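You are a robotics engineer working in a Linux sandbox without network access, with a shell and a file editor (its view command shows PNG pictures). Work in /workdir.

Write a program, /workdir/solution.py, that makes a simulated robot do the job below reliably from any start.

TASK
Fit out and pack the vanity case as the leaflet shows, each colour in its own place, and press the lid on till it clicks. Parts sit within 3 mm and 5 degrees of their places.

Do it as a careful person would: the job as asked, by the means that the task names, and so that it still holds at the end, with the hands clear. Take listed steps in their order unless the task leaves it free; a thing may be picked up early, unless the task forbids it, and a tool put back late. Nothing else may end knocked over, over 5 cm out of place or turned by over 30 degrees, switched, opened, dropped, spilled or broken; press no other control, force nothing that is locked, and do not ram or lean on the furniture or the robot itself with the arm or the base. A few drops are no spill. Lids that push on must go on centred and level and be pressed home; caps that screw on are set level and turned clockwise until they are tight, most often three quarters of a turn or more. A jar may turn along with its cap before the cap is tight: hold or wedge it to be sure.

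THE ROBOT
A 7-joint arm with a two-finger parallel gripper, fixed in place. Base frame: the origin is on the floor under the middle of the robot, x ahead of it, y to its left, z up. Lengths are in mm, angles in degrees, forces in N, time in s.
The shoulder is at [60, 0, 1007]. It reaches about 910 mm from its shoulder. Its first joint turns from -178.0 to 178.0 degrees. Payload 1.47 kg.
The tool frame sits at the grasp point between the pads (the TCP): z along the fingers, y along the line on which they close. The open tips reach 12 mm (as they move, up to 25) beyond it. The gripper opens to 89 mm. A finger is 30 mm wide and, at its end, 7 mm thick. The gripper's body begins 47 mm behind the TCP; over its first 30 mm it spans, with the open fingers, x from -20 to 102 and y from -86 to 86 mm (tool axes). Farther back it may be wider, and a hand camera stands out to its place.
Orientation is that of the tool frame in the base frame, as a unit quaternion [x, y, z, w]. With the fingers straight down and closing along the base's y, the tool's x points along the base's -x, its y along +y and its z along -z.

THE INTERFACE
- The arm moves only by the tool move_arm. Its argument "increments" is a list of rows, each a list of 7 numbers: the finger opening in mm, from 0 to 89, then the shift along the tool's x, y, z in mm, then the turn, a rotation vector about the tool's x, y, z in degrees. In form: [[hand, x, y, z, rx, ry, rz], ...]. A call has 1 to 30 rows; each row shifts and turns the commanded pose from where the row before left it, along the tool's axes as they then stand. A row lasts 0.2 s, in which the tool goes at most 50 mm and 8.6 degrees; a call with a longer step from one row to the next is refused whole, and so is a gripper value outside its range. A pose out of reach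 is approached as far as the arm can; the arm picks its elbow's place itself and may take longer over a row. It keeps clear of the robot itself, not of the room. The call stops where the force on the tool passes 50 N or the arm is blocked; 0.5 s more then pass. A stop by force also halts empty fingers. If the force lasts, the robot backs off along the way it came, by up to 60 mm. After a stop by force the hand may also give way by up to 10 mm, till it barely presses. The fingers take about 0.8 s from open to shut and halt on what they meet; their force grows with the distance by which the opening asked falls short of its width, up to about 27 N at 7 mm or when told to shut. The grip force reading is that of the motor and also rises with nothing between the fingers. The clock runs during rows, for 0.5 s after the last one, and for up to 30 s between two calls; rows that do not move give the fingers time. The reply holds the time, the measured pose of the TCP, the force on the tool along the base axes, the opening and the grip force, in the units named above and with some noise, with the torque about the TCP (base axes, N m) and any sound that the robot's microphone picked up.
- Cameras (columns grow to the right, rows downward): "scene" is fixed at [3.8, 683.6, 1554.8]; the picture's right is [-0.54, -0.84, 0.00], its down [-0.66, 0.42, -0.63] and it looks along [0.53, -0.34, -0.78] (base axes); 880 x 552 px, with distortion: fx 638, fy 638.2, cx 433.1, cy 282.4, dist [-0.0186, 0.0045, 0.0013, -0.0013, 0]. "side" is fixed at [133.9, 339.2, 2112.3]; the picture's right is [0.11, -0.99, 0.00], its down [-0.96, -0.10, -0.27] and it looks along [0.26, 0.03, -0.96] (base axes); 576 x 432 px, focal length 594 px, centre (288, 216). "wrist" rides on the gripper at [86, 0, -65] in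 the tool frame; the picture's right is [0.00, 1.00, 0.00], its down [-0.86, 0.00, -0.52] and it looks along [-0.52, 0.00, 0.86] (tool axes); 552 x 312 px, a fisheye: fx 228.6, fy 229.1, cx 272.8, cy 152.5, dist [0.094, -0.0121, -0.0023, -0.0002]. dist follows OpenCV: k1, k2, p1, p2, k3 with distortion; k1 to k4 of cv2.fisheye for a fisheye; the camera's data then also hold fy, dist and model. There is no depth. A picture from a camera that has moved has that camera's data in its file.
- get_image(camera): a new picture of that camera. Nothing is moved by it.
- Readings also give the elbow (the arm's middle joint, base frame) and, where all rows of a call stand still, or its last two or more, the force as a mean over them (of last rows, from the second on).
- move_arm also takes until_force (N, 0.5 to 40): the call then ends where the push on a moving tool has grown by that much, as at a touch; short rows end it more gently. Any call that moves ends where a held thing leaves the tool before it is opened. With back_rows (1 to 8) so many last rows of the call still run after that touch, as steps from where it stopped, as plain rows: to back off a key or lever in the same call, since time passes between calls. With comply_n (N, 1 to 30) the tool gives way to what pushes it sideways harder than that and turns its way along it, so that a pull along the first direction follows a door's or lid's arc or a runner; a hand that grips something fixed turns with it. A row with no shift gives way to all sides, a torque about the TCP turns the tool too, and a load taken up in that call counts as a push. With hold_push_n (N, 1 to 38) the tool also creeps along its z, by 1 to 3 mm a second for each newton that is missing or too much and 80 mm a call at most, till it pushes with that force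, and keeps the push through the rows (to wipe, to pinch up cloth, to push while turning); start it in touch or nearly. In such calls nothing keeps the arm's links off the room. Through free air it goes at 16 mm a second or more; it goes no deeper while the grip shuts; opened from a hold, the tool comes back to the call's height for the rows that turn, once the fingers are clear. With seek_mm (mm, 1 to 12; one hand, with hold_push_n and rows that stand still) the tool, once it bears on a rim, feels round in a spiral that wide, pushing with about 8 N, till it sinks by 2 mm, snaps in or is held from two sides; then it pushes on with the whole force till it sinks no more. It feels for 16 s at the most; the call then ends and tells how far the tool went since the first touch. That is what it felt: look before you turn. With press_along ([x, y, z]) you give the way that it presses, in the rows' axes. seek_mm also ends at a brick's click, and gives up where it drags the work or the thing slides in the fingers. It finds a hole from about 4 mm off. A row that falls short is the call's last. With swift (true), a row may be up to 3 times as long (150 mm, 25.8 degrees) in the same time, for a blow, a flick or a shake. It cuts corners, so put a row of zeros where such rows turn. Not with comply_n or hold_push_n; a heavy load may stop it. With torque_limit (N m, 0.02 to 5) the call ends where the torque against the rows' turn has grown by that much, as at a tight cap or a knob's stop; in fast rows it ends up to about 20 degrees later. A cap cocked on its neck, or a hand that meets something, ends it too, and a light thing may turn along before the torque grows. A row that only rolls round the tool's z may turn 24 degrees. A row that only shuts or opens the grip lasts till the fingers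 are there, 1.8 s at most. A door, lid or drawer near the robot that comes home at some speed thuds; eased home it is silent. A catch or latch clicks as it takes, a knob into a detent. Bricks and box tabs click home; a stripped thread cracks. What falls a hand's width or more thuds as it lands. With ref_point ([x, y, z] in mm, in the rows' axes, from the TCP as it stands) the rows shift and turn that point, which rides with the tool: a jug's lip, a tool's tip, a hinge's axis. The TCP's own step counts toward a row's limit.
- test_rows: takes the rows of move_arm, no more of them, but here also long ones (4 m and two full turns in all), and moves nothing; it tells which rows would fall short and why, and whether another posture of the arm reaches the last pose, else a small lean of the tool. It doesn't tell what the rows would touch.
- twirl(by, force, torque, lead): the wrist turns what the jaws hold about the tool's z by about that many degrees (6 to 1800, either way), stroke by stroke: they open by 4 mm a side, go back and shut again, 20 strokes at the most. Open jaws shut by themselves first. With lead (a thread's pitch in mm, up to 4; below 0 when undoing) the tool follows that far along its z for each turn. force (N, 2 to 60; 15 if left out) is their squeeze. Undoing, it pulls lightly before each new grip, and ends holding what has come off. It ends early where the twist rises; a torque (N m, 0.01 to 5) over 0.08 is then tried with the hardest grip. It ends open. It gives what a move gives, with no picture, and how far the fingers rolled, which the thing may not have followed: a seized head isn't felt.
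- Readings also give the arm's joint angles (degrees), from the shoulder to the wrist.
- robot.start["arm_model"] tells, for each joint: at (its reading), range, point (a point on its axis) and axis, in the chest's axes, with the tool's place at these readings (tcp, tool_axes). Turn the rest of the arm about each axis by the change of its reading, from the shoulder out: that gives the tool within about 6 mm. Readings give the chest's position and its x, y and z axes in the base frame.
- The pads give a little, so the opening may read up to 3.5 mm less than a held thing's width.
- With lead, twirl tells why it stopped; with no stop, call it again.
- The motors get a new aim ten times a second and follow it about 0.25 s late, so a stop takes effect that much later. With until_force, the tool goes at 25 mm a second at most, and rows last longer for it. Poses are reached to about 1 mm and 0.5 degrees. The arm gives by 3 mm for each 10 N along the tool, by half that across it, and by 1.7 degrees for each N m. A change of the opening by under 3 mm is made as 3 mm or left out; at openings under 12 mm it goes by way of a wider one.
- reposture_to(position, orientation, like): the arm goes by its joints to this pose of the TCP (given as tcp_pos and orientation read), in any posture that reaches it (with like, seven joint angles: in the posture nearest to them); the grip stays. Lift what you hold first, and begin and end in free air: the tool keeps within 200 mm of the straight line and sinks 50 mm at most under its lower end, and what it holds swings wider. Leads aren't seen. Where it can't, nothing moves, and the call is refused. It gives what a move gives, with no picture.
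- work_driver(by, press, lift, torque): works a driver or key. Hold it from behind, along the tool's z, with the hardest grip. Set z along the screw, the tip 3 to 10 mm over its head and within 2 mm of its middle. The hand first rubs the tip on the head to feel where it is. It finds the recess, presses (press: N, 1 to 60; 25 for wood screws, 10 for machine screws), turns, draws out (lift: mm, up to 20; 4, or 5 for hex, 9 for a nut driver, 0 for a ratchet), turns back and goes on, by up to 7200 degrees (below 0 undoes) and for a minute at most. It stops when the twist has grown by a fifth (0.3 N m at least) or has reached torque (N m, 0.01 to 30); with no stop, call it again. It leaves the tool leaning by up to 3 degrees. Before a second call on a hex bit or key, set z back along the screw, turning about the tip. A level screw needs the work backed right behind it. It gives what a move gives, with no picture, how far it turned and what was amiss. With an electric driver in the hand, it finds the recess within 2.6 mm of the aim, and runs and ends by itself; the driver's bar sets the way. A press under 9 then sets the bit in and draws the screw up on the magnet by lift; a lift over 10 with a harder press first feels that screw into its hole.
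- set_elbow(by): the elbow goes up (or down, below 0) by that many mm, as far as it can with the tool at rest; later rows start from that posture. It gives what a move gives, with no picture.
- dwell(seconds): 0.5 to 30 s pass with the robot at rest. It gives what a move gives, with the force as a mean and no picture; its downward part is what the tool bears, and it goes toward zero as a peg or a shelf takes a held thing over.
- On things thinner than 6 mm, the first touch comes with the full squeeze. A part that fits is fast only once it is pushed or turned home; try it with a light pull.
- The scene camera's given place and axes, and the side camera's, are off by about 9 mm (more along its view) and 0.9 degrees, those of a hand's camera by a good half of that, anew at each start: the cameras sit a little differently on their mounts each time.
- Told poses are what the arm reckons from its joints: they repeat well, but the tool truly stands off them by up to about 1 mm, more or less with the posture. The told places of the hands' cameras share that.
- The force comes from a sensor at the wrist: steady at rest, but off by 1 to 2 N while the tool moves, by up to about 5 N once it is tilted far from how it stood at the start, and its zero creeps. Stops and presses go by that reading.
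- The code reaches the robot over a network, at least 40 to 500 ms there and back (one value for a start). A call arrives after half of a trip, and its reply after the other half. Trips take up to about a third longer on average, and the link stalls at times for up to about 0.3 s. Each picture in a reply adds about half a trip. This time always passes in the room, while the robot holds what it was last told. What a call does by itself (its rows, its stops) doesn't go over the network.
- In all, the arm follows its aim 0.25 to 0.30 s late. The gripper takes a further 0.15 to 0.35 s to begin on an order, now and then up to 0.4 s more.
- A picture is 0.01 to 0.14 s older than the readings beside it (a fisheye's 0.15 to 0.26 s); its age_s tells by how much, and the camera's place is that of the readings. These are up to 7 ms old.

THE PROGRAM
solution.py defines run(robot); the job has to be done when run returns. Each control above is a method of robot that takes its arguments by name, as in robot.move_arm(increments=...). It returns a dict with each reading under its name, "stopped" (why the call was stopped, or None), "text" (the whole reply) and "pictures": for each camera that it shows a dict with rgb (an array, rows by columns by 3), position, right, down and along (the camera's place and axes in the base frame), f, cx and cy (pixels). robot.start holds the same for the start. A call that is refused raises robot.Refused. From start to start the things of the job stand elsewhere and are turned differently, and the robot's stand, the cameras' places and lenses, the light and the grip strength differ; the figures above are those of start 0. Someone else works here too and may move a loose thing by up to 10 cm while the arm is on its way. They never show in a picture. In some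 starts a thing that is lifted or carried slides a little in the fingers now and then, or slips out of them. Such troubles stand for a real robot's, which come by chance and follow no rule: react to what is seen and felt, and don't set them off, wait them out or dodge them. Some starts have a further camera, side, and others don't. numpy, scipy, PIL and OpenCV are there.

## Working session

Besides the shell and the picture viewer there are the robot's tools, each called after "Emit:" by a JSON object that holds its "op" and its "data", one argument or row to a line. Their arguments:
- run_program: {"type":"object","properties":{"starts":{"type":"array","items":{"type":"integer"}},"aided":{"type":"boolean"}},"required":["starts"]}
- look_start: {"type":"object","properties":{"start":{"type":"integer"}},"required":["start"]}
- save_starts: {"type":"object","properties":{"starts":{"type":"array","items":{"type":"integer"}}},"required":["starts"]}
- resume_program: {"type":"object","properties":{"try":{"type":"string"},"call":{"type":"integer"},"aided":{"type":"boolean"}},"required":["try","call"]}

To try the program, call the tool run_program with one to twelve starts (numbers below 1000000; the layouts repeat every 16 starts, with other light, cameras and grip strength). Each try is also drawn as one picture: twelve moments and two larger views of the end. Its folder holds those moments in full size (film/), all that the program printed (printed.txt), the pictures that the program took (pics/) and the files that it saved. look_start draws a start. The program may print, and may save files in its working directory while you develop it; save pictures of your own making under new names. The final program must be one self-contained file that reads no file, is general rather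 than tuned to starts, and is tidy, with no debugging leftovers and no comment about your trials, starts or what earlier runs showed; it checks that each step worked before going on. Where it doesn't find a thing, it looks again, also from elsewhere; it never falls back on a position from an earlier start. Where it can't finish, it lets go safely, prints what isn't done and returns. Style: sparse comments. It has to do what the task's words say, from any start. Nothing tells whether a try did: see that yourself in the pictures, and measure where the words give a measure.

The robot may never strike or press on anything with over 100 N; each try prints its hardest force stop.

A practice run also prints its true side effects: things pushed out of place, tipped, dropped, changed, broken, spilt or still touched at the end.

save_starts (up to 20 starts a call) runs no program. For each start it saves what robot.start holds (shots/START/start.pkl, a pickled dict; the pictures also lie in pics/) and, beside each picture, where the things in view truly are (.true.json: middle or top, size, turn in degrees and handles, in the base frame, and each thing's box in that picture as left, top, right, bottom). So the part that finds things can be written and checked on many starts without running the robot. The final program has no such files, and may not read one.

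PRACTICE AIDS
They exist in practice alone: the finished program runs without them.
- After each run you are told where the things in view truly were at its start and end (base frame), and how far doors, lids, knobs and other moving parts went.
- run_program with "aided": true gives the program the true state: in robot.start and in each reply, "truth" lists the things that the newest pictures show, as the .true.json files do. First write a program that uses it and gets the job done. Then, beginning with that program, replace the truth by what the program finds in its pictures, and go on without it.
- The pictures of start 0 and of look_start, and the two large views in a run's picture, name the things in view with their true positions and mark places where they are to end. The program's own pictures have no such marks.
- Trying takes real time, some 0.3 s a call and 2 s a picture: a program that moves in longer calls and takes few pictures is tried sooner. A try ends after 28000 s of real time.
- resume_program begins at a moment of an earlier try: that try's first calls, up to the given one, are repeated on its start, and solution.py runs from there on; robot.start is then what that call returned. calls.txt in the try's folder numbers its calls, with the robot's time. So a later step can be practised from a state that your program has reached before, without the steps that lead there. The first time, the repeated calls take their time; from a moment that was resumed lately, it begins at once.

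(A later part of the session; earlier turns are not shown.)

```bash
cd /workdir && cat src/d_plan.py src/b1_models.py
```

```text
# ---------------------------------------------------------------- choosing grips

NEVER = float("inf")


class Grip:
    """The tool's pose on a thing, which it pinches at a point that lies depth behind the fingertips."""

    def __init__(self, at, depth, width, heading, pitch=0.0, roll=0.0, cost=0.0):
        R = downward(heading, pitch, roll)
        self.T = pose(at + (depth - fingertip(width)) * R[:, 2], R)
        self.pinch, self.width, self.cost = (fingertip(width) - depth) * Z, width, cost


def both_ways(*values):
    return sorted({s * value for value in values for s in (-1, 1)})


def grips_for(thing):
    leans, steep = both_ways(0, 6, 12, 18, 25), both_ways(35, 45, 55, 90)
    if thing.kind == "divider":
        return [Grip((x, 0, z), 12, 3, 0, pitch, cost=cost + abs(x) / 40)
                for z, cost in ((28, 0), (35, 1)) for x in both_ways(0, 22, 44) for pitch in leans]
    if thing.kind == "bottle":
        return [Grip((0, 0, 42), 9, 16, 0, pitch) for pitch in leans + steep] + [Grip((0, 0, 14), 5, 32, 0, p, cost=1) for p in (-90, 90)]
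    if thing.kind == "pot":
        return ([Grip((0, 0, z), depth, 40, 0, pitch, cost=cost)
                 for z, depth, cost in ((33, 9, 0), (39, 9, 0.4), (43, 6, 1.5), (45, 3, 5)) for pitch in leans]
                + [Grip((0, 0, 34), 8, 40, 0, pitch) for pitch in steep])
    if thing.kind == "compact":
        return [Grip((0, 0, z), 4, 56, 0, pitch, cost=cost) for z, cost in ((10, 0), (12, 1), (14.5, 2.5)) for pitch in leans]
    if thing.kind == "lipstick":
        return [Grip((0, 0, z), 4, width, heading + flip, pitch, cost=cost + extra)
                for z, cost in ((8, 0), (12, 0.3), (15, 2), (17.5, 4)) for width, heading, extra in ((20, 0, 0), (74, 90, 1.5))
                for flip in (0, 180) for pitch in leans]
    if thing.kind == "tray":
        return [Grip((0, 0, 26), 8, 8, heading, pitch) for heading in (-90, 90) for pitch in leans + [-32, 32]]
    return [Grip((0, 0, 62), 9, 12, 0, pitch, roll) for pitch in leans + [-32, 32] for roll in leans + [-32, 32]]


def equivalents(thing, T):
    """Poses that serve as well as T, each with a cost. A lipstick may be taken or left tipped on an edge."""
    if thing.kind == "lipstick":
        return [(T @ turned(pose(abs(tip) / 6.5 * Z), tip * X, 14 * Z), (tip / 4.5) ** 2) for tip in both_ways(0, 6, 12)]
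    spins = range(0, 360, 15) if thing.round else (0,) if thing.kind == "tray" else (0, 180)
    return [(T @ pose(R=rot(Z * spin)), 0.0) for spin in spins]


def upmost(thing, T):
    """The same pose of a symmetric thing, with its axes turned as nearly upward as they go."""
    if thing.round:
        return T @ pose(R=rot(Z * bearing(T[2]))) if angle_between(T[:3, 2], Z) > 8 else T
    if thing.kind == "lipstick":
        return max((T @ turned(np.eye(4), a * X, thing.middle) for a in (0, 90, 180, 270)), key=lambda A: A[2, 2])
    return T


def motion_between(thing, A, B):
    """The motion that takes a thing from one pose to another, without a round thing's spin."""
    if not thing.round:
        return B @ inv(A)
    return shifted(turned(np.eye(4), swing(A[:3, 2], B[:3, 2]), thing.centre(A)), thing.centre(B) - thing.centre(A))


@functools.cache
def hand_points(opening):
    """Points on each finger and on the rest of the hand, with the margin that each group needs."""
    hand = hand_solid(opening)
    finger = (np.abs(hand.middle[:, 0]) < 1) & (hand.middle[:, 2] > -15)
    groups = [(hand[finger & (s * hand.middle[:, 1] > 0)], 3, 0.5) for s in (-1, 1)] + [(hand[~finger], 10, 4.0)]
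    found = []
    for solid, spacing, margin in groups:
        P = np.vstack([solid.skin(spacing)[0], solid.creases(spacing)[0]])
        found.append((P[solid.distances(P).min(1) > -0.1], margin))
    return found


def clearance(T, opening, world):
    gap = 10.0
    for points, margin in hand_points(opening):
        points = apply(T, points)
        near = world.near(points, gap + margin)
        if len(near):
            gap = min(gap, near.distances(points).min() - margin)
    return gap


def way_out(T):
    """The way up along which the pads slide past a thing."""
    return unit(Z - T[2, 1] * T[:3, 1])


class Stop:
    """One end of a move: where the thing is, the tool on it, and how wide the fingers open there."""

    def __init__(self, T, grip, cost):
        self.T, self.tool, self.cost, self.opening = T, T @ grip.T, cost, None


class Planner:
    def __init__(self, arm, thing, world):
        self.arm, self.thing, self.world = arm, thing, world
        self.refused = []

    def strain(self, T):
        """What a pose of the tool costs the arm."""
        slack, lean = self.arm.slack(T), angle_between(T[:3, 2], -Z)
        if slack < 4 or lean > 62 or abs(T[2, 1]) > 0.6:
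            return NEVER
        twist = abs(self.arm.twist(T))
        if twist > 140 or any(np.linalg.norm(T[:3, 3] - A[:3, 3]) < 20 and np.linalg.norm(rotvec(T @ inv(A))) < 20 for A in self.refused):
            return NEVER
        return (max(25 - slack, 0) / 12) ** 2 + (max(twist - 80, 0) / 45) ** 2 + (lean / 25) ** 2

    def crowding(self, T, width, picking):
        """What the nearness of other things costs, and the opening that does best."""
        if not picking and self.thing.kind in ("lipstick", "compact"):
            T = shifted(T, 4.5 * Z)  # The fingers may come to rest on the tray a moment before the thing does.
        closed = clearance(T, width, self.world)
        world = self.world + self.thing.solid.at(self.thing.T) if picking else self.world
        steps = (0,) if abs(T[2, 1]) < 0.05 and not picking else (0, 15, 30)
        best = NEVER, None
        for extra, cost in ((18, 0), (12, 0.1), (7, 0.3), (4, 3)) if picking else ((9, 0), (4, 0.4)):
            if closed < 0.6 or cost + max(6 / closed - 1, 0) >= best[0]:
                break
            opening = int(np.clip(width + extra, 14, 89))
            gap = min(closed, *(clearance(shifted(T, step * way_out(T)), opening, world) for step in steps))
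            if gap >= 0.6:
                best = min(best, (cost + max(6 / gap - 1, 0), opening), key=lambda option: option[0])
        return best

    def stops(self, grip, poses):
        found = [Stop(T, grip, cost + self.strain(T @ grip.T)) for T, cost in poses]
        return sorted((stop for stop in found if stop.cost < NEVER), key=lambda stop: stop.cost)

    def best_stop(self, grip, stops, picking, limit=NEVER):
        best = None
        for stop in stops:
            if stop.cost >= limit:
                break
            cost, stop.opening = self.crowding(stop.tool, grip.width, picking)
            stop.cost += cost
            if stop.cost < limit:
                best, limit = stop, stop.cost
        return best

    def best(self, goals, limit=NEVER):
        """The cheapest grip with its pick and its put, for a move to one of the goals (poses with costs)."""
        thing, options, best = self.thing, [], None
        sources = equivalents(thing, upmost(thing, thing.T))
        for grip in grips_for(thing):
            picks = self.stops(grip, sources)
            puts = self.stops(grip, goals) if picks else []
            if puts:
                options.append((grip.cost + picks[0].cost + puts[0].cost, grip, picks, puts))
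        for least, grip, picks, puts in sorted(options, key=lambda option: option[0]):
            if least >= limit:
                break
            pick = self.best_stop(grip, picks, True, limit - grip.cost - puts[0].cost)
            put = pick and self.best_stop(grip, puts, False, limit - grip.cost - pick.cost)
            if put:
                best, limit = (grip, pick, put), grip.cost + pick.cost + put.cost
        note("plan", limit, best and (best[0].cost, best[1].cost, best[2].cost, best[1].opening, best[2].opening))  #D
        return best

    def best_nudge(self, goal):
        """The like for a move so short that the hand keeps its hold and its heading."""
        best, limit = None, NEVER
        source = upmost(self.thing, self.thing.T)
        motion = motion_between(self.thing, source, goal)
        for grip in grips_for(self.thing):
            pick = self.best_stop(grip, self.stops(grip, equivalents(self.thing, source)), True, limit - grip.cost)
            put = pick and self.best_stop(grip, self.stops(grip, [(motion @ pick.T, 0)]), False)
            if put:
                best, limit = (grip, pick, put), grip.cost + pick.cost
        note("nudge", limit)  #D
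        return best

    def free_places(self, bench, near):
        """Poses with costs in which the thing could be set down on the board."""
        thing, goals = self.thing, []
        obstacles = self.world[~np.isin(self.world.paint, ("board", "table"))].at(inv(bench))
        grid = np.array(list(itertools.product(range(-340, 341, 20), range(-200, 91, 20), [0])))
        distance = np.linalg.norm(apply(bench, grid) - near, axis=1)
        ways = [(rot(Z * heading), abs(wrap(heading) if thing.kind != "lid" else wrap(2 * heading) / 2) / 60)
                for heading in ((0,) if thing.round else range(0, 360, 45))]
        if thing.kind in ("bottle", "pot") and thing.tilt() > 45:
            ways.append((rot(Y * 90), 12))
        for R, cost in ways:
            outline = thing.corners @ R.T
            lift = -outline[:, 2].min() * Z * (R[2, 2] < 0.5)
            outline = outline[np.linspace(0, len(outline) - 1, 60).astype(int)] + lift
            points = grid[:, None] + outline
            inside = np.minimum(365 - np.abs(points[..., 0]), 170 - np.abs(points[..., 1] + 60)).min(1)
            room = np.array([obstacles.distances(P).min() if edge > 3 else 0 for P, edge in zip(points, inside)])
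            costs = np.where(room > 8, np.maximum(60 - room, 0) / 15 + np.maximum(40 - inside, 0) / 20 + distance / 400, NEVER)
            for _ in range(6 if thing.round else 2):
                k = costs.argmin()
                if costs[k] < NEVER:
                    goals += [(T, cost + costs[k]) for T, extra in equivalents(thing, bench @ pose(grid[k] + lift, R)) if not extra]
                costs[np.linalg.norm(grid - grid[k], axis=1) < 70] = NEVER
        return goals


# ---------------------------------------------------------------- the things
# Each has its origin in the middle of its underside. The case's x runs along it, its y to the back.

WORK_HEIGHTS = (700, 820)
BOARD_HEIGHT = 18.0
HOLDERS = {"long": (0, -120, 25), "left": (-78, -160, 35), "right": (78, -160, 35)}
# Log brightness, red against green, and yellow against blue, all against the grey board.
TONES = {paint: np.float32(values) for paint, values in {
    "board": (0, 0, 0), "table": (0.25, 0.04, 0.04), "wood": (-0.45, 0.27, 0.4), "paper": (0.3, 0.06, 0.06),
    "pink": (0, 0.52, 0.11), "cream": (0.25, 0.08, 0.09), "gold": (0, 0.3, 0.8), "glass": (0.09, 0.1, 0.06),
    "red": (-0.55, 0.9, 0.4), "purple": (-0.6, 0.4, -0.38), "teal": (-0.5, -0.58, -0.24), "green": (-0.1, -0.35, 0.3),
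    "blue": (-0.25, -0.35, -0.52), "yellow": (0.1, 0.21, 0.97), "label": (0.2, 0.05, 0.09), "black": (-0.95, 0.02, 0.01),
    "orange": (-0.05, 0.8, 0.87), "silver": (0.35, 0.02, 0.02), "brown": (-0.4, 0.38, 0.28), "dark": (-1.4, 0, 0)}.items()}
PALE = ("cream", "glass", "label", "silver")


def fingertip(opening):
    return np.sqrt(55 ** 2 - (opening / 2 - 9) ** 2) - 29.9


def hand_solid(opening, whole=True):
    pad, tip = opening / 2, fingertip(opening)
    pieces = []
    for s in (-1, 1):
        pivot = (0, s * (pad + 12.5), tip - 47)
        knuckle = (0, s * (pad + 49 - opening / 8), tip - 68 - opening / 6.5)
        pieces += [box(15, (s * pad, s * (pad + 7)), (tip - 41, tip)),
                   box(8, (s * pad, s * (pad + 13.5)), (tip - 41, tip - 5)),
                   box(15, (s * (pad + 4), s * (pad + 19)), (tip - 54, tip - 41)),
                   along(lambda n: box(8, 8, (0, n + 4)), pivot, knuckle),
                   along(lambda n: box(15, 6, (0, n)), pivot, (0, s * 20, -73))]
        if whole:
            pieces.append(along(lambda n: box(8, 8, (0, n)), knuckle, (0, s * 40, -88)))
    pieces.append(box(26, 53, (-90, -47)))
    if whole:
        pieces += [box(37, 53, (-160, -90)), drum(50, (-280, -160)), box((-58, -30), 18, (-123, -87)),
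                   box((78, 111), 16, (-101, -62)), along(lambda n: box(6, 6, (0, n)), (37, 0, -125), (90, 0, -88))]
    return union(pieces)


def case_solid():
    pieces = [frame(110, 75, 5, (0, 70), "pink"), box(110, 75, (0, 5), "pink", "")]
    for s, t in itertools.product((-1, 1), repeat=2):
        pieces += [box((s * 105, s * 97), (t * 70, t * 62), (5, 62), "pink", ""),
                   box((s * 105, s * 99), (t * 2, t * 5), (5, 44), "pink", "")]
        pieces += [box((t * 35 + r * 2, t * 35 + r * 5), (s * 70, s * 64), (5, 44), "pink", "") for r in (-1, 1)]
    return union(pieces)


def bench_solid():
    """The table, the work board with its stops and holders, and the leaflet, about the case."""
    leaflet = box((-255, 185), 3, (0, 305), "paper").at(pose((0, 185, -BOARD_HEIGHT), rot(X * -28)))
    return union([box((-900, 490), (-262, 450), (-60, -BOARD_HEIGHT), "table"),
                  box(365, (-230, 110), (-BOARD_HEIGHT, 0), "board"), leaflet,
                  *(box(66, (s * 76, s * 84), (0, 10), "wood") + box((s * 111, s * 119), 45, (0, 10), "wood") for s in (-1, 1)),
                  *(box((x - half, x + half), (y + s * 2, y + s * 8), (0, 10), "wood")
                    for x, y, half in HOLDERS.values() for s in (-1, 1))])


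def bottle_solid(paint):
    return union([drum(13.6, (1, 12), paint, "outline"), drum(14.8, (12, 20.5), paint, "outline"),
                  drum(10, (20.5, 27), paint, ""), drum(7.5, (27, 53.5), "gold")])


def pot_solid(paint):
    return union([drum(18.8, (0.6, 6.5), paint, "outline"), drum(19.4, (6.5, 27), "label"), drum(19.5, (27, 47.4), paint)])


def lipstick_solid(paint):
    return union(box(x, 9.6, (0.6, 19.4), p) for x, p in (((-36.3, -5.8), paint), ((-5.8, -0.3), "gold"), ((-0.3, 36.3), paint)))


def compact_solid():
    return union([drum(27.2, (0, 16.5), "brown"), drum(8, (10, 16.7), "gold", "top")])


def tray_solid():
    ring = [box(1.5, 8.3, (4, 10), "cream", "top").at(pose(55.5 * X + 31 * out, rot(Z * bearing(out)))) for out in circle(31, 16)]
    return union([frame(104, 69, 3, (0, 18.3), "cream"), box(103, 68, (0, 4), "cream", ""),
                  box(2, 67, (4, 12), "cream", "top"), box(3.5, 24.5, (12, 34.5), "gold", "outline"), *ring,
                  *(box((-102, -1), (s * 20.5, s * 23.5), (4, 10), "cream", "top") for s in (-1, 1))])


def lid_solid():
    tube = [((-29, 0, 62), (29, 0, 62))]
    for s in (-1, 1):
        tube += [((s * 27, 0, 62), (s * 38.7, 0, 54)), ((s * 38.7, 0, 56), (s * 38.7, 0, 30))]
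    return union([frame(109.8, 74.8, 5.5, (0.5, 30.4), "pink", "all"), frame(104.3, 69.3, 4.5, (27, 30.8), "gold"),
                  box(104, 69, (27, 30), "glass", ""), *(along(lambda n: drum(5.7, (0, n), "gold", "outline"), a, b) for a, b in tube)])


class Thing:
    def __init__(self, name, kind, solid, keys, place):
        self.name, self.kind, self.solid, self.keys, self.place = name, kind, solid, keys, place
        self.corners = solid.creases(5, every=True)[0]
        self.middle = (self.corners.min(0) + self.corners.max(0)) / 2
        self.size = self.corners.max(0) - self.corners.min(0)
        self.round = kind in ("bottle", "pot", "compact")
        self.snug = kind in ("divider", "tray", "compact", "lid")
        self.T = None
        self.done, self.lost = False, True

    def centre(self, T=None):
        return apply(self.T if T is None else T, self.middle)

    def tilt(self):
        return angle_between(self.T[:3, 2], Z)


def leaflet_steps():
    """The parts in the leaflet's order, each with its place in the case."""
    yield Thing("long divider", "divider", box(104.5, 1.5, (0, 40), "cream"), ["cream"], pose((0, 0, 5)))
    for side, x in (("left", -35), ("right", 35)):
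        yield Thing(f"{side} short divider", "divider", box(69.5, 1.5, (0, 40), "cream"), ["cream"], pose((x, 0, 5), rot(Z * 90)))
    for paint, x in (("red", -70), ("purple", 0), ("teal", 70)):
        yield Thing(f"{paint} bottle", "bottle", bottle_solid(paint), [paint], pose((x, 35, 5)))
    for paint, x in (("green", -70), ("blue", 0), ("yellow", 70)):
        yield Thing(f"{paint} pot", "pot", pot_solid(paint), [paint], pose((x, -35, 5)))
    yield Thing("tray", "tray", tray_solid(), ["gold"], pose((0, 0, 62)))
    for paint, keys, y in (("silver", ["gold", "silver"], -44.7), ("orange", ["orange"], 0), ("black", ["gold", "black"], 44.7)):
        yield Thing(f"{paint} lipstick", "lipstick", lipstick_solid(paint), keys, pose((-51.5, y, 66)))
    yield Thing("compact", "compact", compact_solid(), ["gold", "brown"], pose((55.3, 0, 66)))
    yield Thing("lid", "lid", lid_solid(), ["gold"], pose((0, 0, 70)))
```

Emit:
{"op": "run_program", "data": {
  "starts": [49,50,53],
  "aided": true
}}

```text
start 49: the program ran to its end; ended at 774 s after 391 calls; force stops 0; side effects: none; picture: runs/014_start49/film.png
truly, at the start (base frame, mm): long divider middle [513.0, 301.0, 778.0], turned -45.0 degrees; short divider middle [430.0, 328.0, 778.0], turned -45.0 degrees; short divider middle [540.0, 218.0, 778.0], turned -45.0 degrees; red mini polish bottle middle [313.0, 480.0, 785.0], turned 38.0 degrees; purple mini polish bottle middle [406.0, 423.0, 785.0], turned 133.0 degrees; teal mini polish bottle middle [266.0, 554.0, 785.0], turned 176.0 degrees; green travel pot middle [330.0, 393.0, 782.0], turned -45.0 degrees; blue travel pot middle [214.0, 481.0, 782.0], turned -15.0 degrees; yellow travel pot middle [280.0, 443.0, 782.0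], turned -45.0 degrees; lift-out tray middle [438.0, 582.0, 775.0], turned -45.0 degrees; black square lipstick middle [428.0, 257.0, 768.0], turned 149.0 degrees; orange square lipstick middle [657.0, 206.0, 768.0], turned -43.0 degrees; silver square lipstick middle [602.0, 83.0, 768.0], turned 35.0 degrees; bronzer compact middle [780.0, 28.0, 759.0], turned 52.0 degrees; vanity case lid middle [794.0, 226.0, 793.0], turned -45.0 degrees; vanity case middle [598.0, 386.0, 793.0], turned -45.0 degrees
truly, at the end (base frame, mm): long divider middle [599.0, 386.0, 783.0], turned -45.0 degrees; short divider middle [575.0, 411.0, 783.0], turned 45.0 degrees; short divider middle [624.0, 362.0, 783.0], turned 45.0 degrees; red mini polish bottle middle [573.0, 461.0, 790.0], turned 10.0 degrees; purple mini polish bottle middle [624.0, 411.0, 790.0], turned 161.0 degrees; teal mini polish bottle middle [411.0, 434.0, 771.0], turned -149.0 degrees; green travel pot middle [330.0, 393.0, 782.0], turned -45.0 degrees; blue travel pot middle [214.0, 481.0, 782.0], turned -15.0 degrees; yellow travel pot middle [280.0, 443.0, 782.0], turned -45.0 degrees; lift-out tray middle [438.0, 582.0, 775.0], turned -45.0 degrees; black square lipstick middle [428.0, 257.0, 768.0], turned 149.0 degrees; orange square lipstick middle [657.0, 206.0, 768.0], turned -43.0 degrees; silver square lipstick middle [602.0, 83.0, 768.0], turned 35.0 degrees; bronzer compact middle [780.0, 28.0, 759.0], turned 53.0 degrees; vanity case lid middle [794.0, 226.0, 793.0], turned -45.0 degrees; vanity case work board middle [556.0, 344.0, 755.0], turned -45.0 degrees
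long divider: it has slid in the fingers
teal bottle: the arm stopped: stopped in row 9: the held thing left the tool; the commanded pose is now the measured one
teal bottle: the teal bottle was not found
teal bottle: the fingers did not close on it as planned
teal bottle: the fingers did not close on it as planned
teal bottle: the fingers did not close on it as planned
teal bottle: the fingers did not close on it as planned
Stopped: the teal bottle could not be put in its place
Not done: teal bottle, green pot, blue pot, yellow pot, tray, silver lipstick, orange lipstick, black lipstick, compact, lid

start 50: the program ran to its end; ended at 1068 s after 510 calls; force stops 0; side effects: none; picture: runs/014_start50/film.png
truly, at the start (base frame, mm): long divider middle [584.0, 160.0, 778.0], turned -45.0 degrees; short divider middle [501.0, 187.0, 778.0], turned -45.0 degrees; short divider middle [611.0, 76.0, 778.0], turned -45.0 degrees; red mini polish bottle middle [397.0, 215.0, 785.0], turned 128.0 degrees; purple mini polish bottle middle [304.0, 261.0, 767.0], turned -49.0 degrees; teal mini polish bottle middle [436.0, 178.0, 785.0], turned 147.0 degrees; green travel pot middle [489.0, 141.0, 782.0], turned 114.0 degrees; blue travel pot middle [363.0, 408.0, 782.0], turned 165.0 degrees; yellow travel pot middle [459.0, 323.0, 782.0], turned 65.0 degrees; lift-out tray middle [509.0, 440.0, 775.0], turned -45.0 degrees; black square lipstick middle [692.0, -84.0, 768.0], turned -100.0 degrees; orange square lipstick middle [734.0, 24.0, 768.0], turned 13.0 degrees; silver square lipstick middle [571.0, -26.0, 750.0], turned 130.0 degrees; bronzer compact middle [793.0, -131.0, 766.0], turned 87.0 degrees; vanity case lid middle [865.0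, 84.0, 793.0], turned -45.0 degrees; vanity case work board middle [627.0, 202.0, 755.0], turned -45.0 degrees
truly, at the end (base frame, mm): long divider middle [669.0, 245.0, 783.0], turned -45.0 degrees; short divider middle [644.0, 269.0, 783.0], turned 45.0 degrees; short divider middle [694.0, 220.0, 783.0], turned 45.0 degrees; red mini polish bottle middle [644.0, 317.0, 790.0], turned 171.0 degrees; purple mini polish bottle middle [695.0, 269.0, 790.0], turned -15.0 degrees; teal mini polish bottle middle [744.0, 220.0, 790.0], turned 121.0 degrees; green travel pot middle [594.0, 269.0, 787.0], turned -97.0 degrees; blue travel pot middle [645.0, 220.0, 787.0], turned -94.0 degrees; yellow travel pot middle [695.0, 171.0, 787.0], turned 10.0 degrees; lift-out tray middle [669.0, 245.0, 837.0], turned -45.0 degrees; black square lipstick middle [663.0, 312.0, 834.0], turned -43.0 degrees; orange square lipstick middle [631.0, 282.0, 834.0], turned -45.0 degrees; silver square lipstick middle [602.0, 250.0, 834.0], turned -45.0 degrees; bronzer compact middle [708.0, 206.0, 832.0], turned 75.0 degrees; vanity case lid middle [669.0, 245.0, 863.0], turned -45.0 degrees; vanity case middle [669.0, 245.0, 793.0], turned -45.0 degrees
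lid: it would not go in
The case is packed and its lid has clicked home.

start 53: the program ran to its end; ended at 933 s after 478 calls; force stops 0; side effects: none; picture: runs/014_start53/film.png
truly, at the start (base frame, mm): long divider middle [443.0, 160.0, 778.0], turned -45.0 degrees; short divider middle [359.0, 187.0, 778.0], turned -45.0 degrees; short divider middle [470.0, 76.0, 778.0], turned -45.0 degrees; red mini polish bottle middle [293.0, 184.0, 785.0], turned 39.0 degrees; purple mini polish bottle middle [357.0, 97.0, 785.0], turned 31.0 degrees; teal mini polish bottle middle [298.0, 337.0, 785.0], turned 38.0 degrees; green travel pot middle [259.0, 252.0, 782.0], turned -45.0 degrees; blue travel pot middle [332.0, 266.0, 782.0], turned 127.0 degrees; yellow travel pot middle [209.0, 301.0, 782.0], turned -45.0 degrees; lift-out tray middle [367.0, 440.0, 775.0], turned -45.0 degrees; black square lipstick middle [481.0, -42.0, 766.0], turned 61.0 degrees; orange square lipstick middle [612.0, 25.0, 768.0], turned -43.0 degrees; silver square lipstick middle [554.0, -62.0, 768.0], turned 74.0 degrees; bronzer compact middle [594.0, -144.0, 766.0], turned -68.0 degrees; vanity case lid middle [762.0, 41.0, 793.0], turned -37.0 degrees; vanity case work board middle [485.0, 202.0, 755.0], turned -45.0 degrees
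truly, at the end (base frame, mm): long divider middle [527.0, 245.0, 783.0], turned -45.0 degrees; short divider middle [502.0, 270.0, 783.0], turned 45.0 degrees; short divider middle [551.0, 220.0, 783.0], turned 45.0 degrees; red mini polish bottle middle [502.0, 319.0, 790.0], turned 4.0 degrees; purple mini polish bottle middle [553.0, 269.0, 790.0], turned 97.0 degrees; teal mini polish bottle middle [600.0, 221.0, 790.0], turned -43.0 degrees; green travel pot middle [452.0, 269.0, 787.0], turned -58.0 degrees; blue travel pot middle [502.0, 221.0, 787.0], turned -108.0 degrees; yellow travel pot middle [552.0, 171.0, 787.0], turned -31.0 degrees; lift-out tray middle [526.0, 244.0, 837.0], turned -45.0 degrees; black square lipstick middle [521.0, 310.0, 834.0], turned -45.0 degrees; orange square lipstick middle [490.0, 279.0, 834.0], turned -45.0 degrees; silver square lipstick middle [458.0, 250.0, 834.0], turned -46.0 degrees; bronzer compact middle [564.0, 205.0, 832.0], turned -66.0 degrees; vanity case lid middle [527.0, 245.0, 863.0], turned -45.0 degrees; vanity case middle [527.0, 245.0, 793.0], turned -45.0 degrees
purple bottle: it has moved
The case is packed and its lid has clicked home.
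```

```bash
cd /workdir && ls runs/014_start49 runs/014_start49/film; cat runs/014_start49/printed.txt | head -30; grep -v -E "^ *[0-9.]+ p[0-9]+ +(case|plan) " runs/014_start49/notes.txt | cut -c1-200 | sed -n '18,200p'
```

```text
runs/014_start49:
calls.txt
film
film.png
log.pkl
notes.txt
pics
printed.txt
solution.py

runs/014_start49/film:
00_0s.png
01_29s.png
02_73s.png
03_113s.png
04_146s.png
05_187s.png
06_239s.png
07_303s.png
08_376s.png
09_521s.png
10_647s.png
11_774s.png
long divider: it has slid in the fingers
teal bottle: the arm stopped: stopped in row 9: the held thing left the tool; the commanded pose is now the measured one
teal bottle: the teal bottle was not found
teal bottle: the fingers did not close on it as planned
teal bottle: the fingers did not close on it as planned
teal bottle: the fingers did not close on it as planned
teal bottle: the fingers did not close on it as planned
Stopped: the teal bottle could not be put in its place
Not done: teal bottle, green pot, blue pot, yellow pot, tray, silver lipstick, orange lipstick, black lipstick, compact, lid
  77.2 p11  recheck long divider 1.70 0.81 89 0.57 err [0.5 1.5 0.8] yaw -0 tilt 0
  84.1 p11  take long divider 2.90 [-0.11 -0.06  0.1 ] [0.5 0.4 0.3]
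  98.9 p12  feel 68.00 False 67.13 [-0.    0.57 -0.2 ] [-0.08 -0.01  0.  ]
 104.0 p12  feel 68.00 False 69.03 [-0.5   0.35  2.5 ] [-0.06 -0.25  0.  ]
 104.0 p12  PRINT long divider: it has slid in the fingers
 119.9 p13  feel 4 False 4.53 [0.21 0.64 0.2 ] [-0.09  0.01  0.01]
 122.7 p13  feel -1 True 4.53 [0.21 0.64 0.2 ] [-0.1  -0.03  0.01]
 125.9 p13  feel 0 False -0.27 [-0.    0.71  0.3 ] [-0.11  0.01  0.01]
 140.6 p15  locate long divider [1.5  0.77] err [0.6 1.5 0.6] yaw -0 tilt 0
 146.1 p16  recheck long divider 1.62 0.78 87 0.75 err [0.3 1.  0.6] yaw -0 tilt 0
 153.1 p16  take long divider 2.90 [ 0.24 -0.36  0.63] [0.3 0.4 0.4]
 168.8 p17  feel 68.00 False 68.16 [-0.35  0.35  0.3 ] [-0.06 -0.04  0.  ]
 173.8 p17  feel 68.00 False 67.26 [-0.07  0.49  0.2 ] [-0.07 -0.    0.  ]
 178.8 p17  feel 57.00 False 57.36 [-0.21  0.64  0.3 ] [-0.11 -0.03 -0.01]
 186.6 p17  feel 4 False 4.76 [-0.21  0.49  0.2 ] [-0.04 -0.02  0.01]
 188.8 p17  feel -0.50 False 0.36 [0.07 0.78 1.  ] [-0.08  0.04  0.  ]
 202.0 p19  inspect long divider 0.65 1.43 259 [-0.16  0.08  0.01] [0.22 0.2 ] err [0.3 2.  0.5] yaw 0 tilt 0
 202.0 p19  PRINT long divider: in place
 207.4 p20  recheck left short divider 1.43 0.66 98 0.74 err [-0.   1.3  0.6] yaw -0 tilt 0
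 214.3 p20  take left short divider 3.10 [ 0.57 -0.31 -0.08] [-0.5 -0.7  0.6]
 231.7 p21  feel 68.00 False 68.06 [0.14 0.71 0.3 ] [-0.09  0.02  0.  ]
 236.7 p21  feel 68.00 False 68.56 [-0.    0.85  0.1 ] [-0.13  0.01  0.  ]
 241.7 p21  feel 57.00 False 57.01 [0.28 0.42 0.  ] [-0.07  0.04  0.  ]
 249.5 p21  feel 4 False 5.12 [-0.07  0.64  0.3 ] [-0.1  -0.01  0.01]
 251.6 p21  feel -0.50 False 0.48 [-0.07 -0.07  2.  ] [-0.06 -0.    0.01]
 263.0 p23  inspect left short divider 0.65 1.27 262 [ 0.12 -0.15  0.45] [0.51 0.25] err [-0.7  1.2  0.9] yaw -0 tilt 0
 263.0 p23  PRINT left short divider: in place
 268.4 p24  recheck right short divider 1.65 0.78 95 0.33 err [0.6 1.5 0.8] yaw -0 tilt 0
 275.7 p24  take right short divider 2.90 [-0.31 -0.04  0.11] [-0.6 -0.7  0.4]
 292.8 p25  feel 68.00 False 68.27 [0.07 0.92 0.3 ] [-0.14  0.01 -0.01]
 297.8 p25  feel 68.00 False 68.65 [-0.    0.85  0.4 ] [-0.13 -0.01  0.  ]
 302.9 p25  feel 57.00 False 57.11 [0.14 0.42 0.3 ] [-0.08  0.03  0.01]
 310.7 p25  feel 4 False 4.68 [0.14 0.57 0.3 ] [-0.11  0.03  0.03]
 312.8 p25  feel -0.50 False 0.73 [0.14 0.85 0.5 ] [-0.15  0.01  0.  ]
 324.5 p27  inspect right short divider 0.65 1.26 262 [0.32 0.28 0.18] [0.51 0.2 ] err [0.1 1.2 0.7] yaw -0 tilt 0
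 324.5 p27  PRINT right short divider: in place
 329.3 p28  recheck red bottle 1.12 0.52 126 0.94 err [0.3 2.1 1.3] yaw -115 tilt 0
 336.3 p28  take red bottle 16.10 [ 0.11 -0.38 -0.02] [0.4 0.8 0.8]
 336.3 p29  in hand 0.76 0.76 0.39 68 [-0.49  0.02 -0.07] [ 0.01  0.03 -0.  ] 16.10 err [0.  2.6 1.5] yaw -10 tilt 0
 346.4 p30  in hand 0.98 0.98 0.55 66 [-0.11 -0.03 -0.36] [ 0.04 -2.12  0.  ] 16.10 err [0.8 1.7 2.1] yaw -10 tilt 1
 355.5 p30  feel 4 False 3.84 [0.07 0.92 0.3 ] [-0.14  0.03 -0.01]
 358.8 p30  feel -1 True 1.14 [-0.28  0.99  0.6 ] [-0.15 -0.02  0.  ]
 370.9 p32  inspect red bottle 0.58 1.13 169 [-0.92 -0.84  0.03] [1.25 0.01] err [0.1 1.3 0.8] yaw -9 tilt 0
 370.9 p32  PRINT red bottle: in place
 376.1 p33  recheck purple bottle 1.18 0.62 127 0.63 err [-0.2  0.6  0.4] yaw 65 tilt 0
 383.1 p33  take purple bottle 16.40 [-0.69  0.1  -0.7 ] [0.1 0.8 0.4]
 383.1 p34  in hand 0.74 0.74 0.37 72 [-0.34 -0.01  0.01] [-0.01  0.04 -0.  ] 16.40 err [-0.3  0.5  0.4] yaw -160 tilt 0
 392.7 p35  in hand 0.94 0.94 0.49 78 [ 0.12 -0.02 -0.8 ] [ 0.06  2.77 -0.  ] 16.40 err [0.4 1.2 1.1] yaw -160 tilt 3
 401.9 p35  feel 4 False 4.06 [-0.14  0.71 -0.1 ] [-0.12 -0.01  0.  ]
 405.5 p35  feel -1 True -0.15 [-0.    0.71  0.8 ] [-0.11  0.01  0.  ]
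 417.6 p37  inspect purple bottle 0.59 1.10 170 [1.03 0.24 0.05] [1.06 0.01] err [0.7 1.4 0.8] yaw -161 tilt 0
 417.6 p37  PRINT purple bottle: in place
 422.9 p38  recheck teal bottle 1.22 0.59 120 0.64 err [-0.9  1.4  0.2] yaw 73 tilt 0
 429.8 p38  take teal bottle 16.40 [ 0.05 -0.24  0.18] [0.4 0.6 0.8]
 429.8 p39  in hand 0.80 0.80 0.39 61 [-0.37  0.    0.04] [0.  0.1 0. ] 16.40 err [-0.   0.8  0.4] yaw 177 tilt 1
 435.8 p39  REPLY stopped in row 9: the held thing left the tool; the commanded pose is now the measured one None 0.00 [411.2 485.8 915.7] False
 439.3 p39  PRINT teal bottle: the arm stopped: stopped in row 9: the held thing left the tool; the commanded pose is now the measured one
 452.1 p41  locate teal bottle [-6.41  0.81] err [-1.  16.7 15.8] yaw -163 tilt 103
 461.2 p44  locate teal bottle [-6.46  0.79] err [ 0.1 14.4 17.1] yaw -145 tilt 103
 486.2 p51  locate teal bottle [-6.46  0.63  0.04] err [ 0.9 13.9 19.5] yaw 139 tilt 103
 515.9 p60  locate teal bottle [-6.46  0.7   0.65] err [-0.9 14.4 17.3] yaw 132 tilt 103
 515.9 p60  PRINT teal bottle: the teal bottle was not found
 528.8 p62  locate teal bottle [-6.44  1.18] err [0.1 1.5 3.3] yaw -170 tilt 103
 532.5 p63  recheck teal bottle 1.18 0.60 97 0.42 err [0.2 1.7 3.3] yaw -171 tilt 103
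 539.7 p63  take teal bottle 31.20 [ 0.18 -0.43  0.15] [0.5 0.5 1.1]
 539.7 p64  in hand 0.97 0.97 0.52 90 [-0.07  0.05 -0.12] [0.   0.01 0.02] 31.20 err [-0.1  1.7  3.2] yaw 103 tilt 103
 550.8 p65  in hand 1.06 1.06 0.59 90 [-0.03  0.16 -0.12] [ 0.   -0.11 -0.09] 31.20 err [-2.3  0.9  2.6] yaw -110 tilt 87
 558.0 p65  feel 4 False 3.97 [0.07 0.78 0.3 ] [-0.14  0.01  0.  ]
 561.0 p65  feel -1 True 3.37 [0.21 0.78 1.  ] [-0.13  0.02  0.  ]
 570.0 p66  recheck teal bottle 0.78 0.37 108 1.86 err [-6.   1.5  2. ] yaw -76 tilt 103
 576.9 p66  take teal bottle 29.10 [0.1  0.06 0.27] [0.4 0.4 0.9]
 578.2 p66  PRINT teal bottle: the fingers did not close on it as planned
 591.4 p68  locate teal bottle [0.47 1.09] err [0.5 1.1 2.6] yaw -165 tilt 103
 597.4 p69  recheck teal bottle 1.20 0.64 98 0.96 err [-0.2  1.   2.6] yaw -165 tilt 103
 604.7 p69  take teal bottle 31.20 [ 0.59 -0.08 -0.05] [0.7 0.7 0.8]
 604.7 p70  in hand 0.89 0.89 0.48 90 [-0.07  0.03 -0.07] [0.   0.05 0.01] 31.20 err [-0.3  1.   2.4] yaw 104 tilt 103
 613.1 p71  in hand 0.92 0.92 0.46 90 [ 0.28  0.16 -0.17] [-0.    0.51 -0.11] 31.20 err [-1.1  0.7  2.4] yaw 53 tilt 88
 620.5 p71  feel 4 False 3.49 [0.21 0.92 0.6 ] [-0.16  0.03  0.  ]
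 623.2 p71  feel -1 True 2.99 [-0.07  0.78  0.8 ] [-0.12  0.01 -0.01]
 632.0 p72  recheck teal bottle 0.76 0.37 111 1.80 err [-4.2  1.2  2. ] yaw -74 tilt 103
 639.0 p72  take teal bottle 28.30 [-0.17  0.01 -0.14] [0.4 1.  1.4]
 640.5 p72  PRINT teal bottle: the fingers did not close on it as planned
 653.6 p74  locate teal bottle [0.54 1.05] err [0.1 2.1 2.6] yaw -165 tilt 103
 659.6 p75  recheck teal bottle 1.18 0.63 98 0.55 err [-0.2  1.9  2.6] yaw -165 tilt 103
 666.8 p75  take teal bottle 31.20 [ 0.2  -0.16 -0.09] [0.7 0.9 0.5]
 666.8 p76  in hand 0.90 0.90 0.51 91 [-0.2   0.02 -0.07] [-0.    0.05 -0.  ] 31.20 err [-0.2  0.5  2.4] yaw 104 tilt 103
 675.2 p77  in hand 1.11 1.11 0.63 90 [0.43 0.18 0.3 ] [-0.   -0.08 -0.11] 31.20 err [-1.5  1.   1.9] yaw -41 tilt 87
 682.9 p77  feel 4 False 4.28 [0.21 0.92 0.4 ] [-0.16  0.04  0.  ]
 685.6 p77  feel -1 True 2.78 [-0.14  0.85  1.1 ] [-0.16 -0.01  0.  ]
 694.4 p78  recheck teal bottle 0.79 0.39 110 1.87 err [-4.8  1.   2. ] yaw 103 tilt 103
 701.5 p78  take teal bottle 28.90 [ 0.19  0.05 -0.54] [0.8 1.  0.8]
 703.0 p78  PRINT teal bottle: the fingers did not close on it as planned
 716.2 p80  locate teal bottle [0.54 1.08] err [-0.   1.4  2.5] yaw -165 tilt 103
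 722.2 p81  recheck teal bottle 1.18 0.63 97 0.33 err [-0.1  1.3  2.5] yaw -165 tilt 103
 729.4 p81  take teal bottle 31.20 [0.25 0.72 0.44] [0.7 0.7 0.7]
 729.4 p82  in hand 0.94 0.94 0.54 90 [-0.22  0.03 -0.12] [0.   0.09 0.01] 31.20 err [-0.5  0.7  2.4] yaw 104 tilt 103
 737.8 p83  in hand 1.13 1.13 0.65 90 [0.53 0.11 0.08] [ 0.    0.04 -0.02] 31.20 err [-1.3  0.3  2.2] yaw 118 tilt 88
 744.9 p83  feel 4 False 3.92 [0.07 1.34 0.3 ] [-0.21  0.02  0.  ]
 747.8 p83  feel -1 True 2.82 [-0.07  1.06  0.8 ] [-0.18  0.01  0.  ]
 756.7 p84  recheck teal bottle 0.75 0.35 109 1.43 err [-5.1  1.8  2. ] yaw -75 tilt 103
 763.7 p84  take teal bottle 28.30 [-0.42 -0.02  0.46] [0.7 1.1 0.9]
 765.2 p84  PRINT teal bottle: the fingers did not close on it as planned
 768.9 p84  PRINT Stopped: the teal bottle could not be put in its place
 773.5 p84  PRINT Not done: teal bottle, green pot, blue pot, yellow pot, tray, silver lipstick, orange lipstick, black lipstick, compact, lid
cpu 54
```

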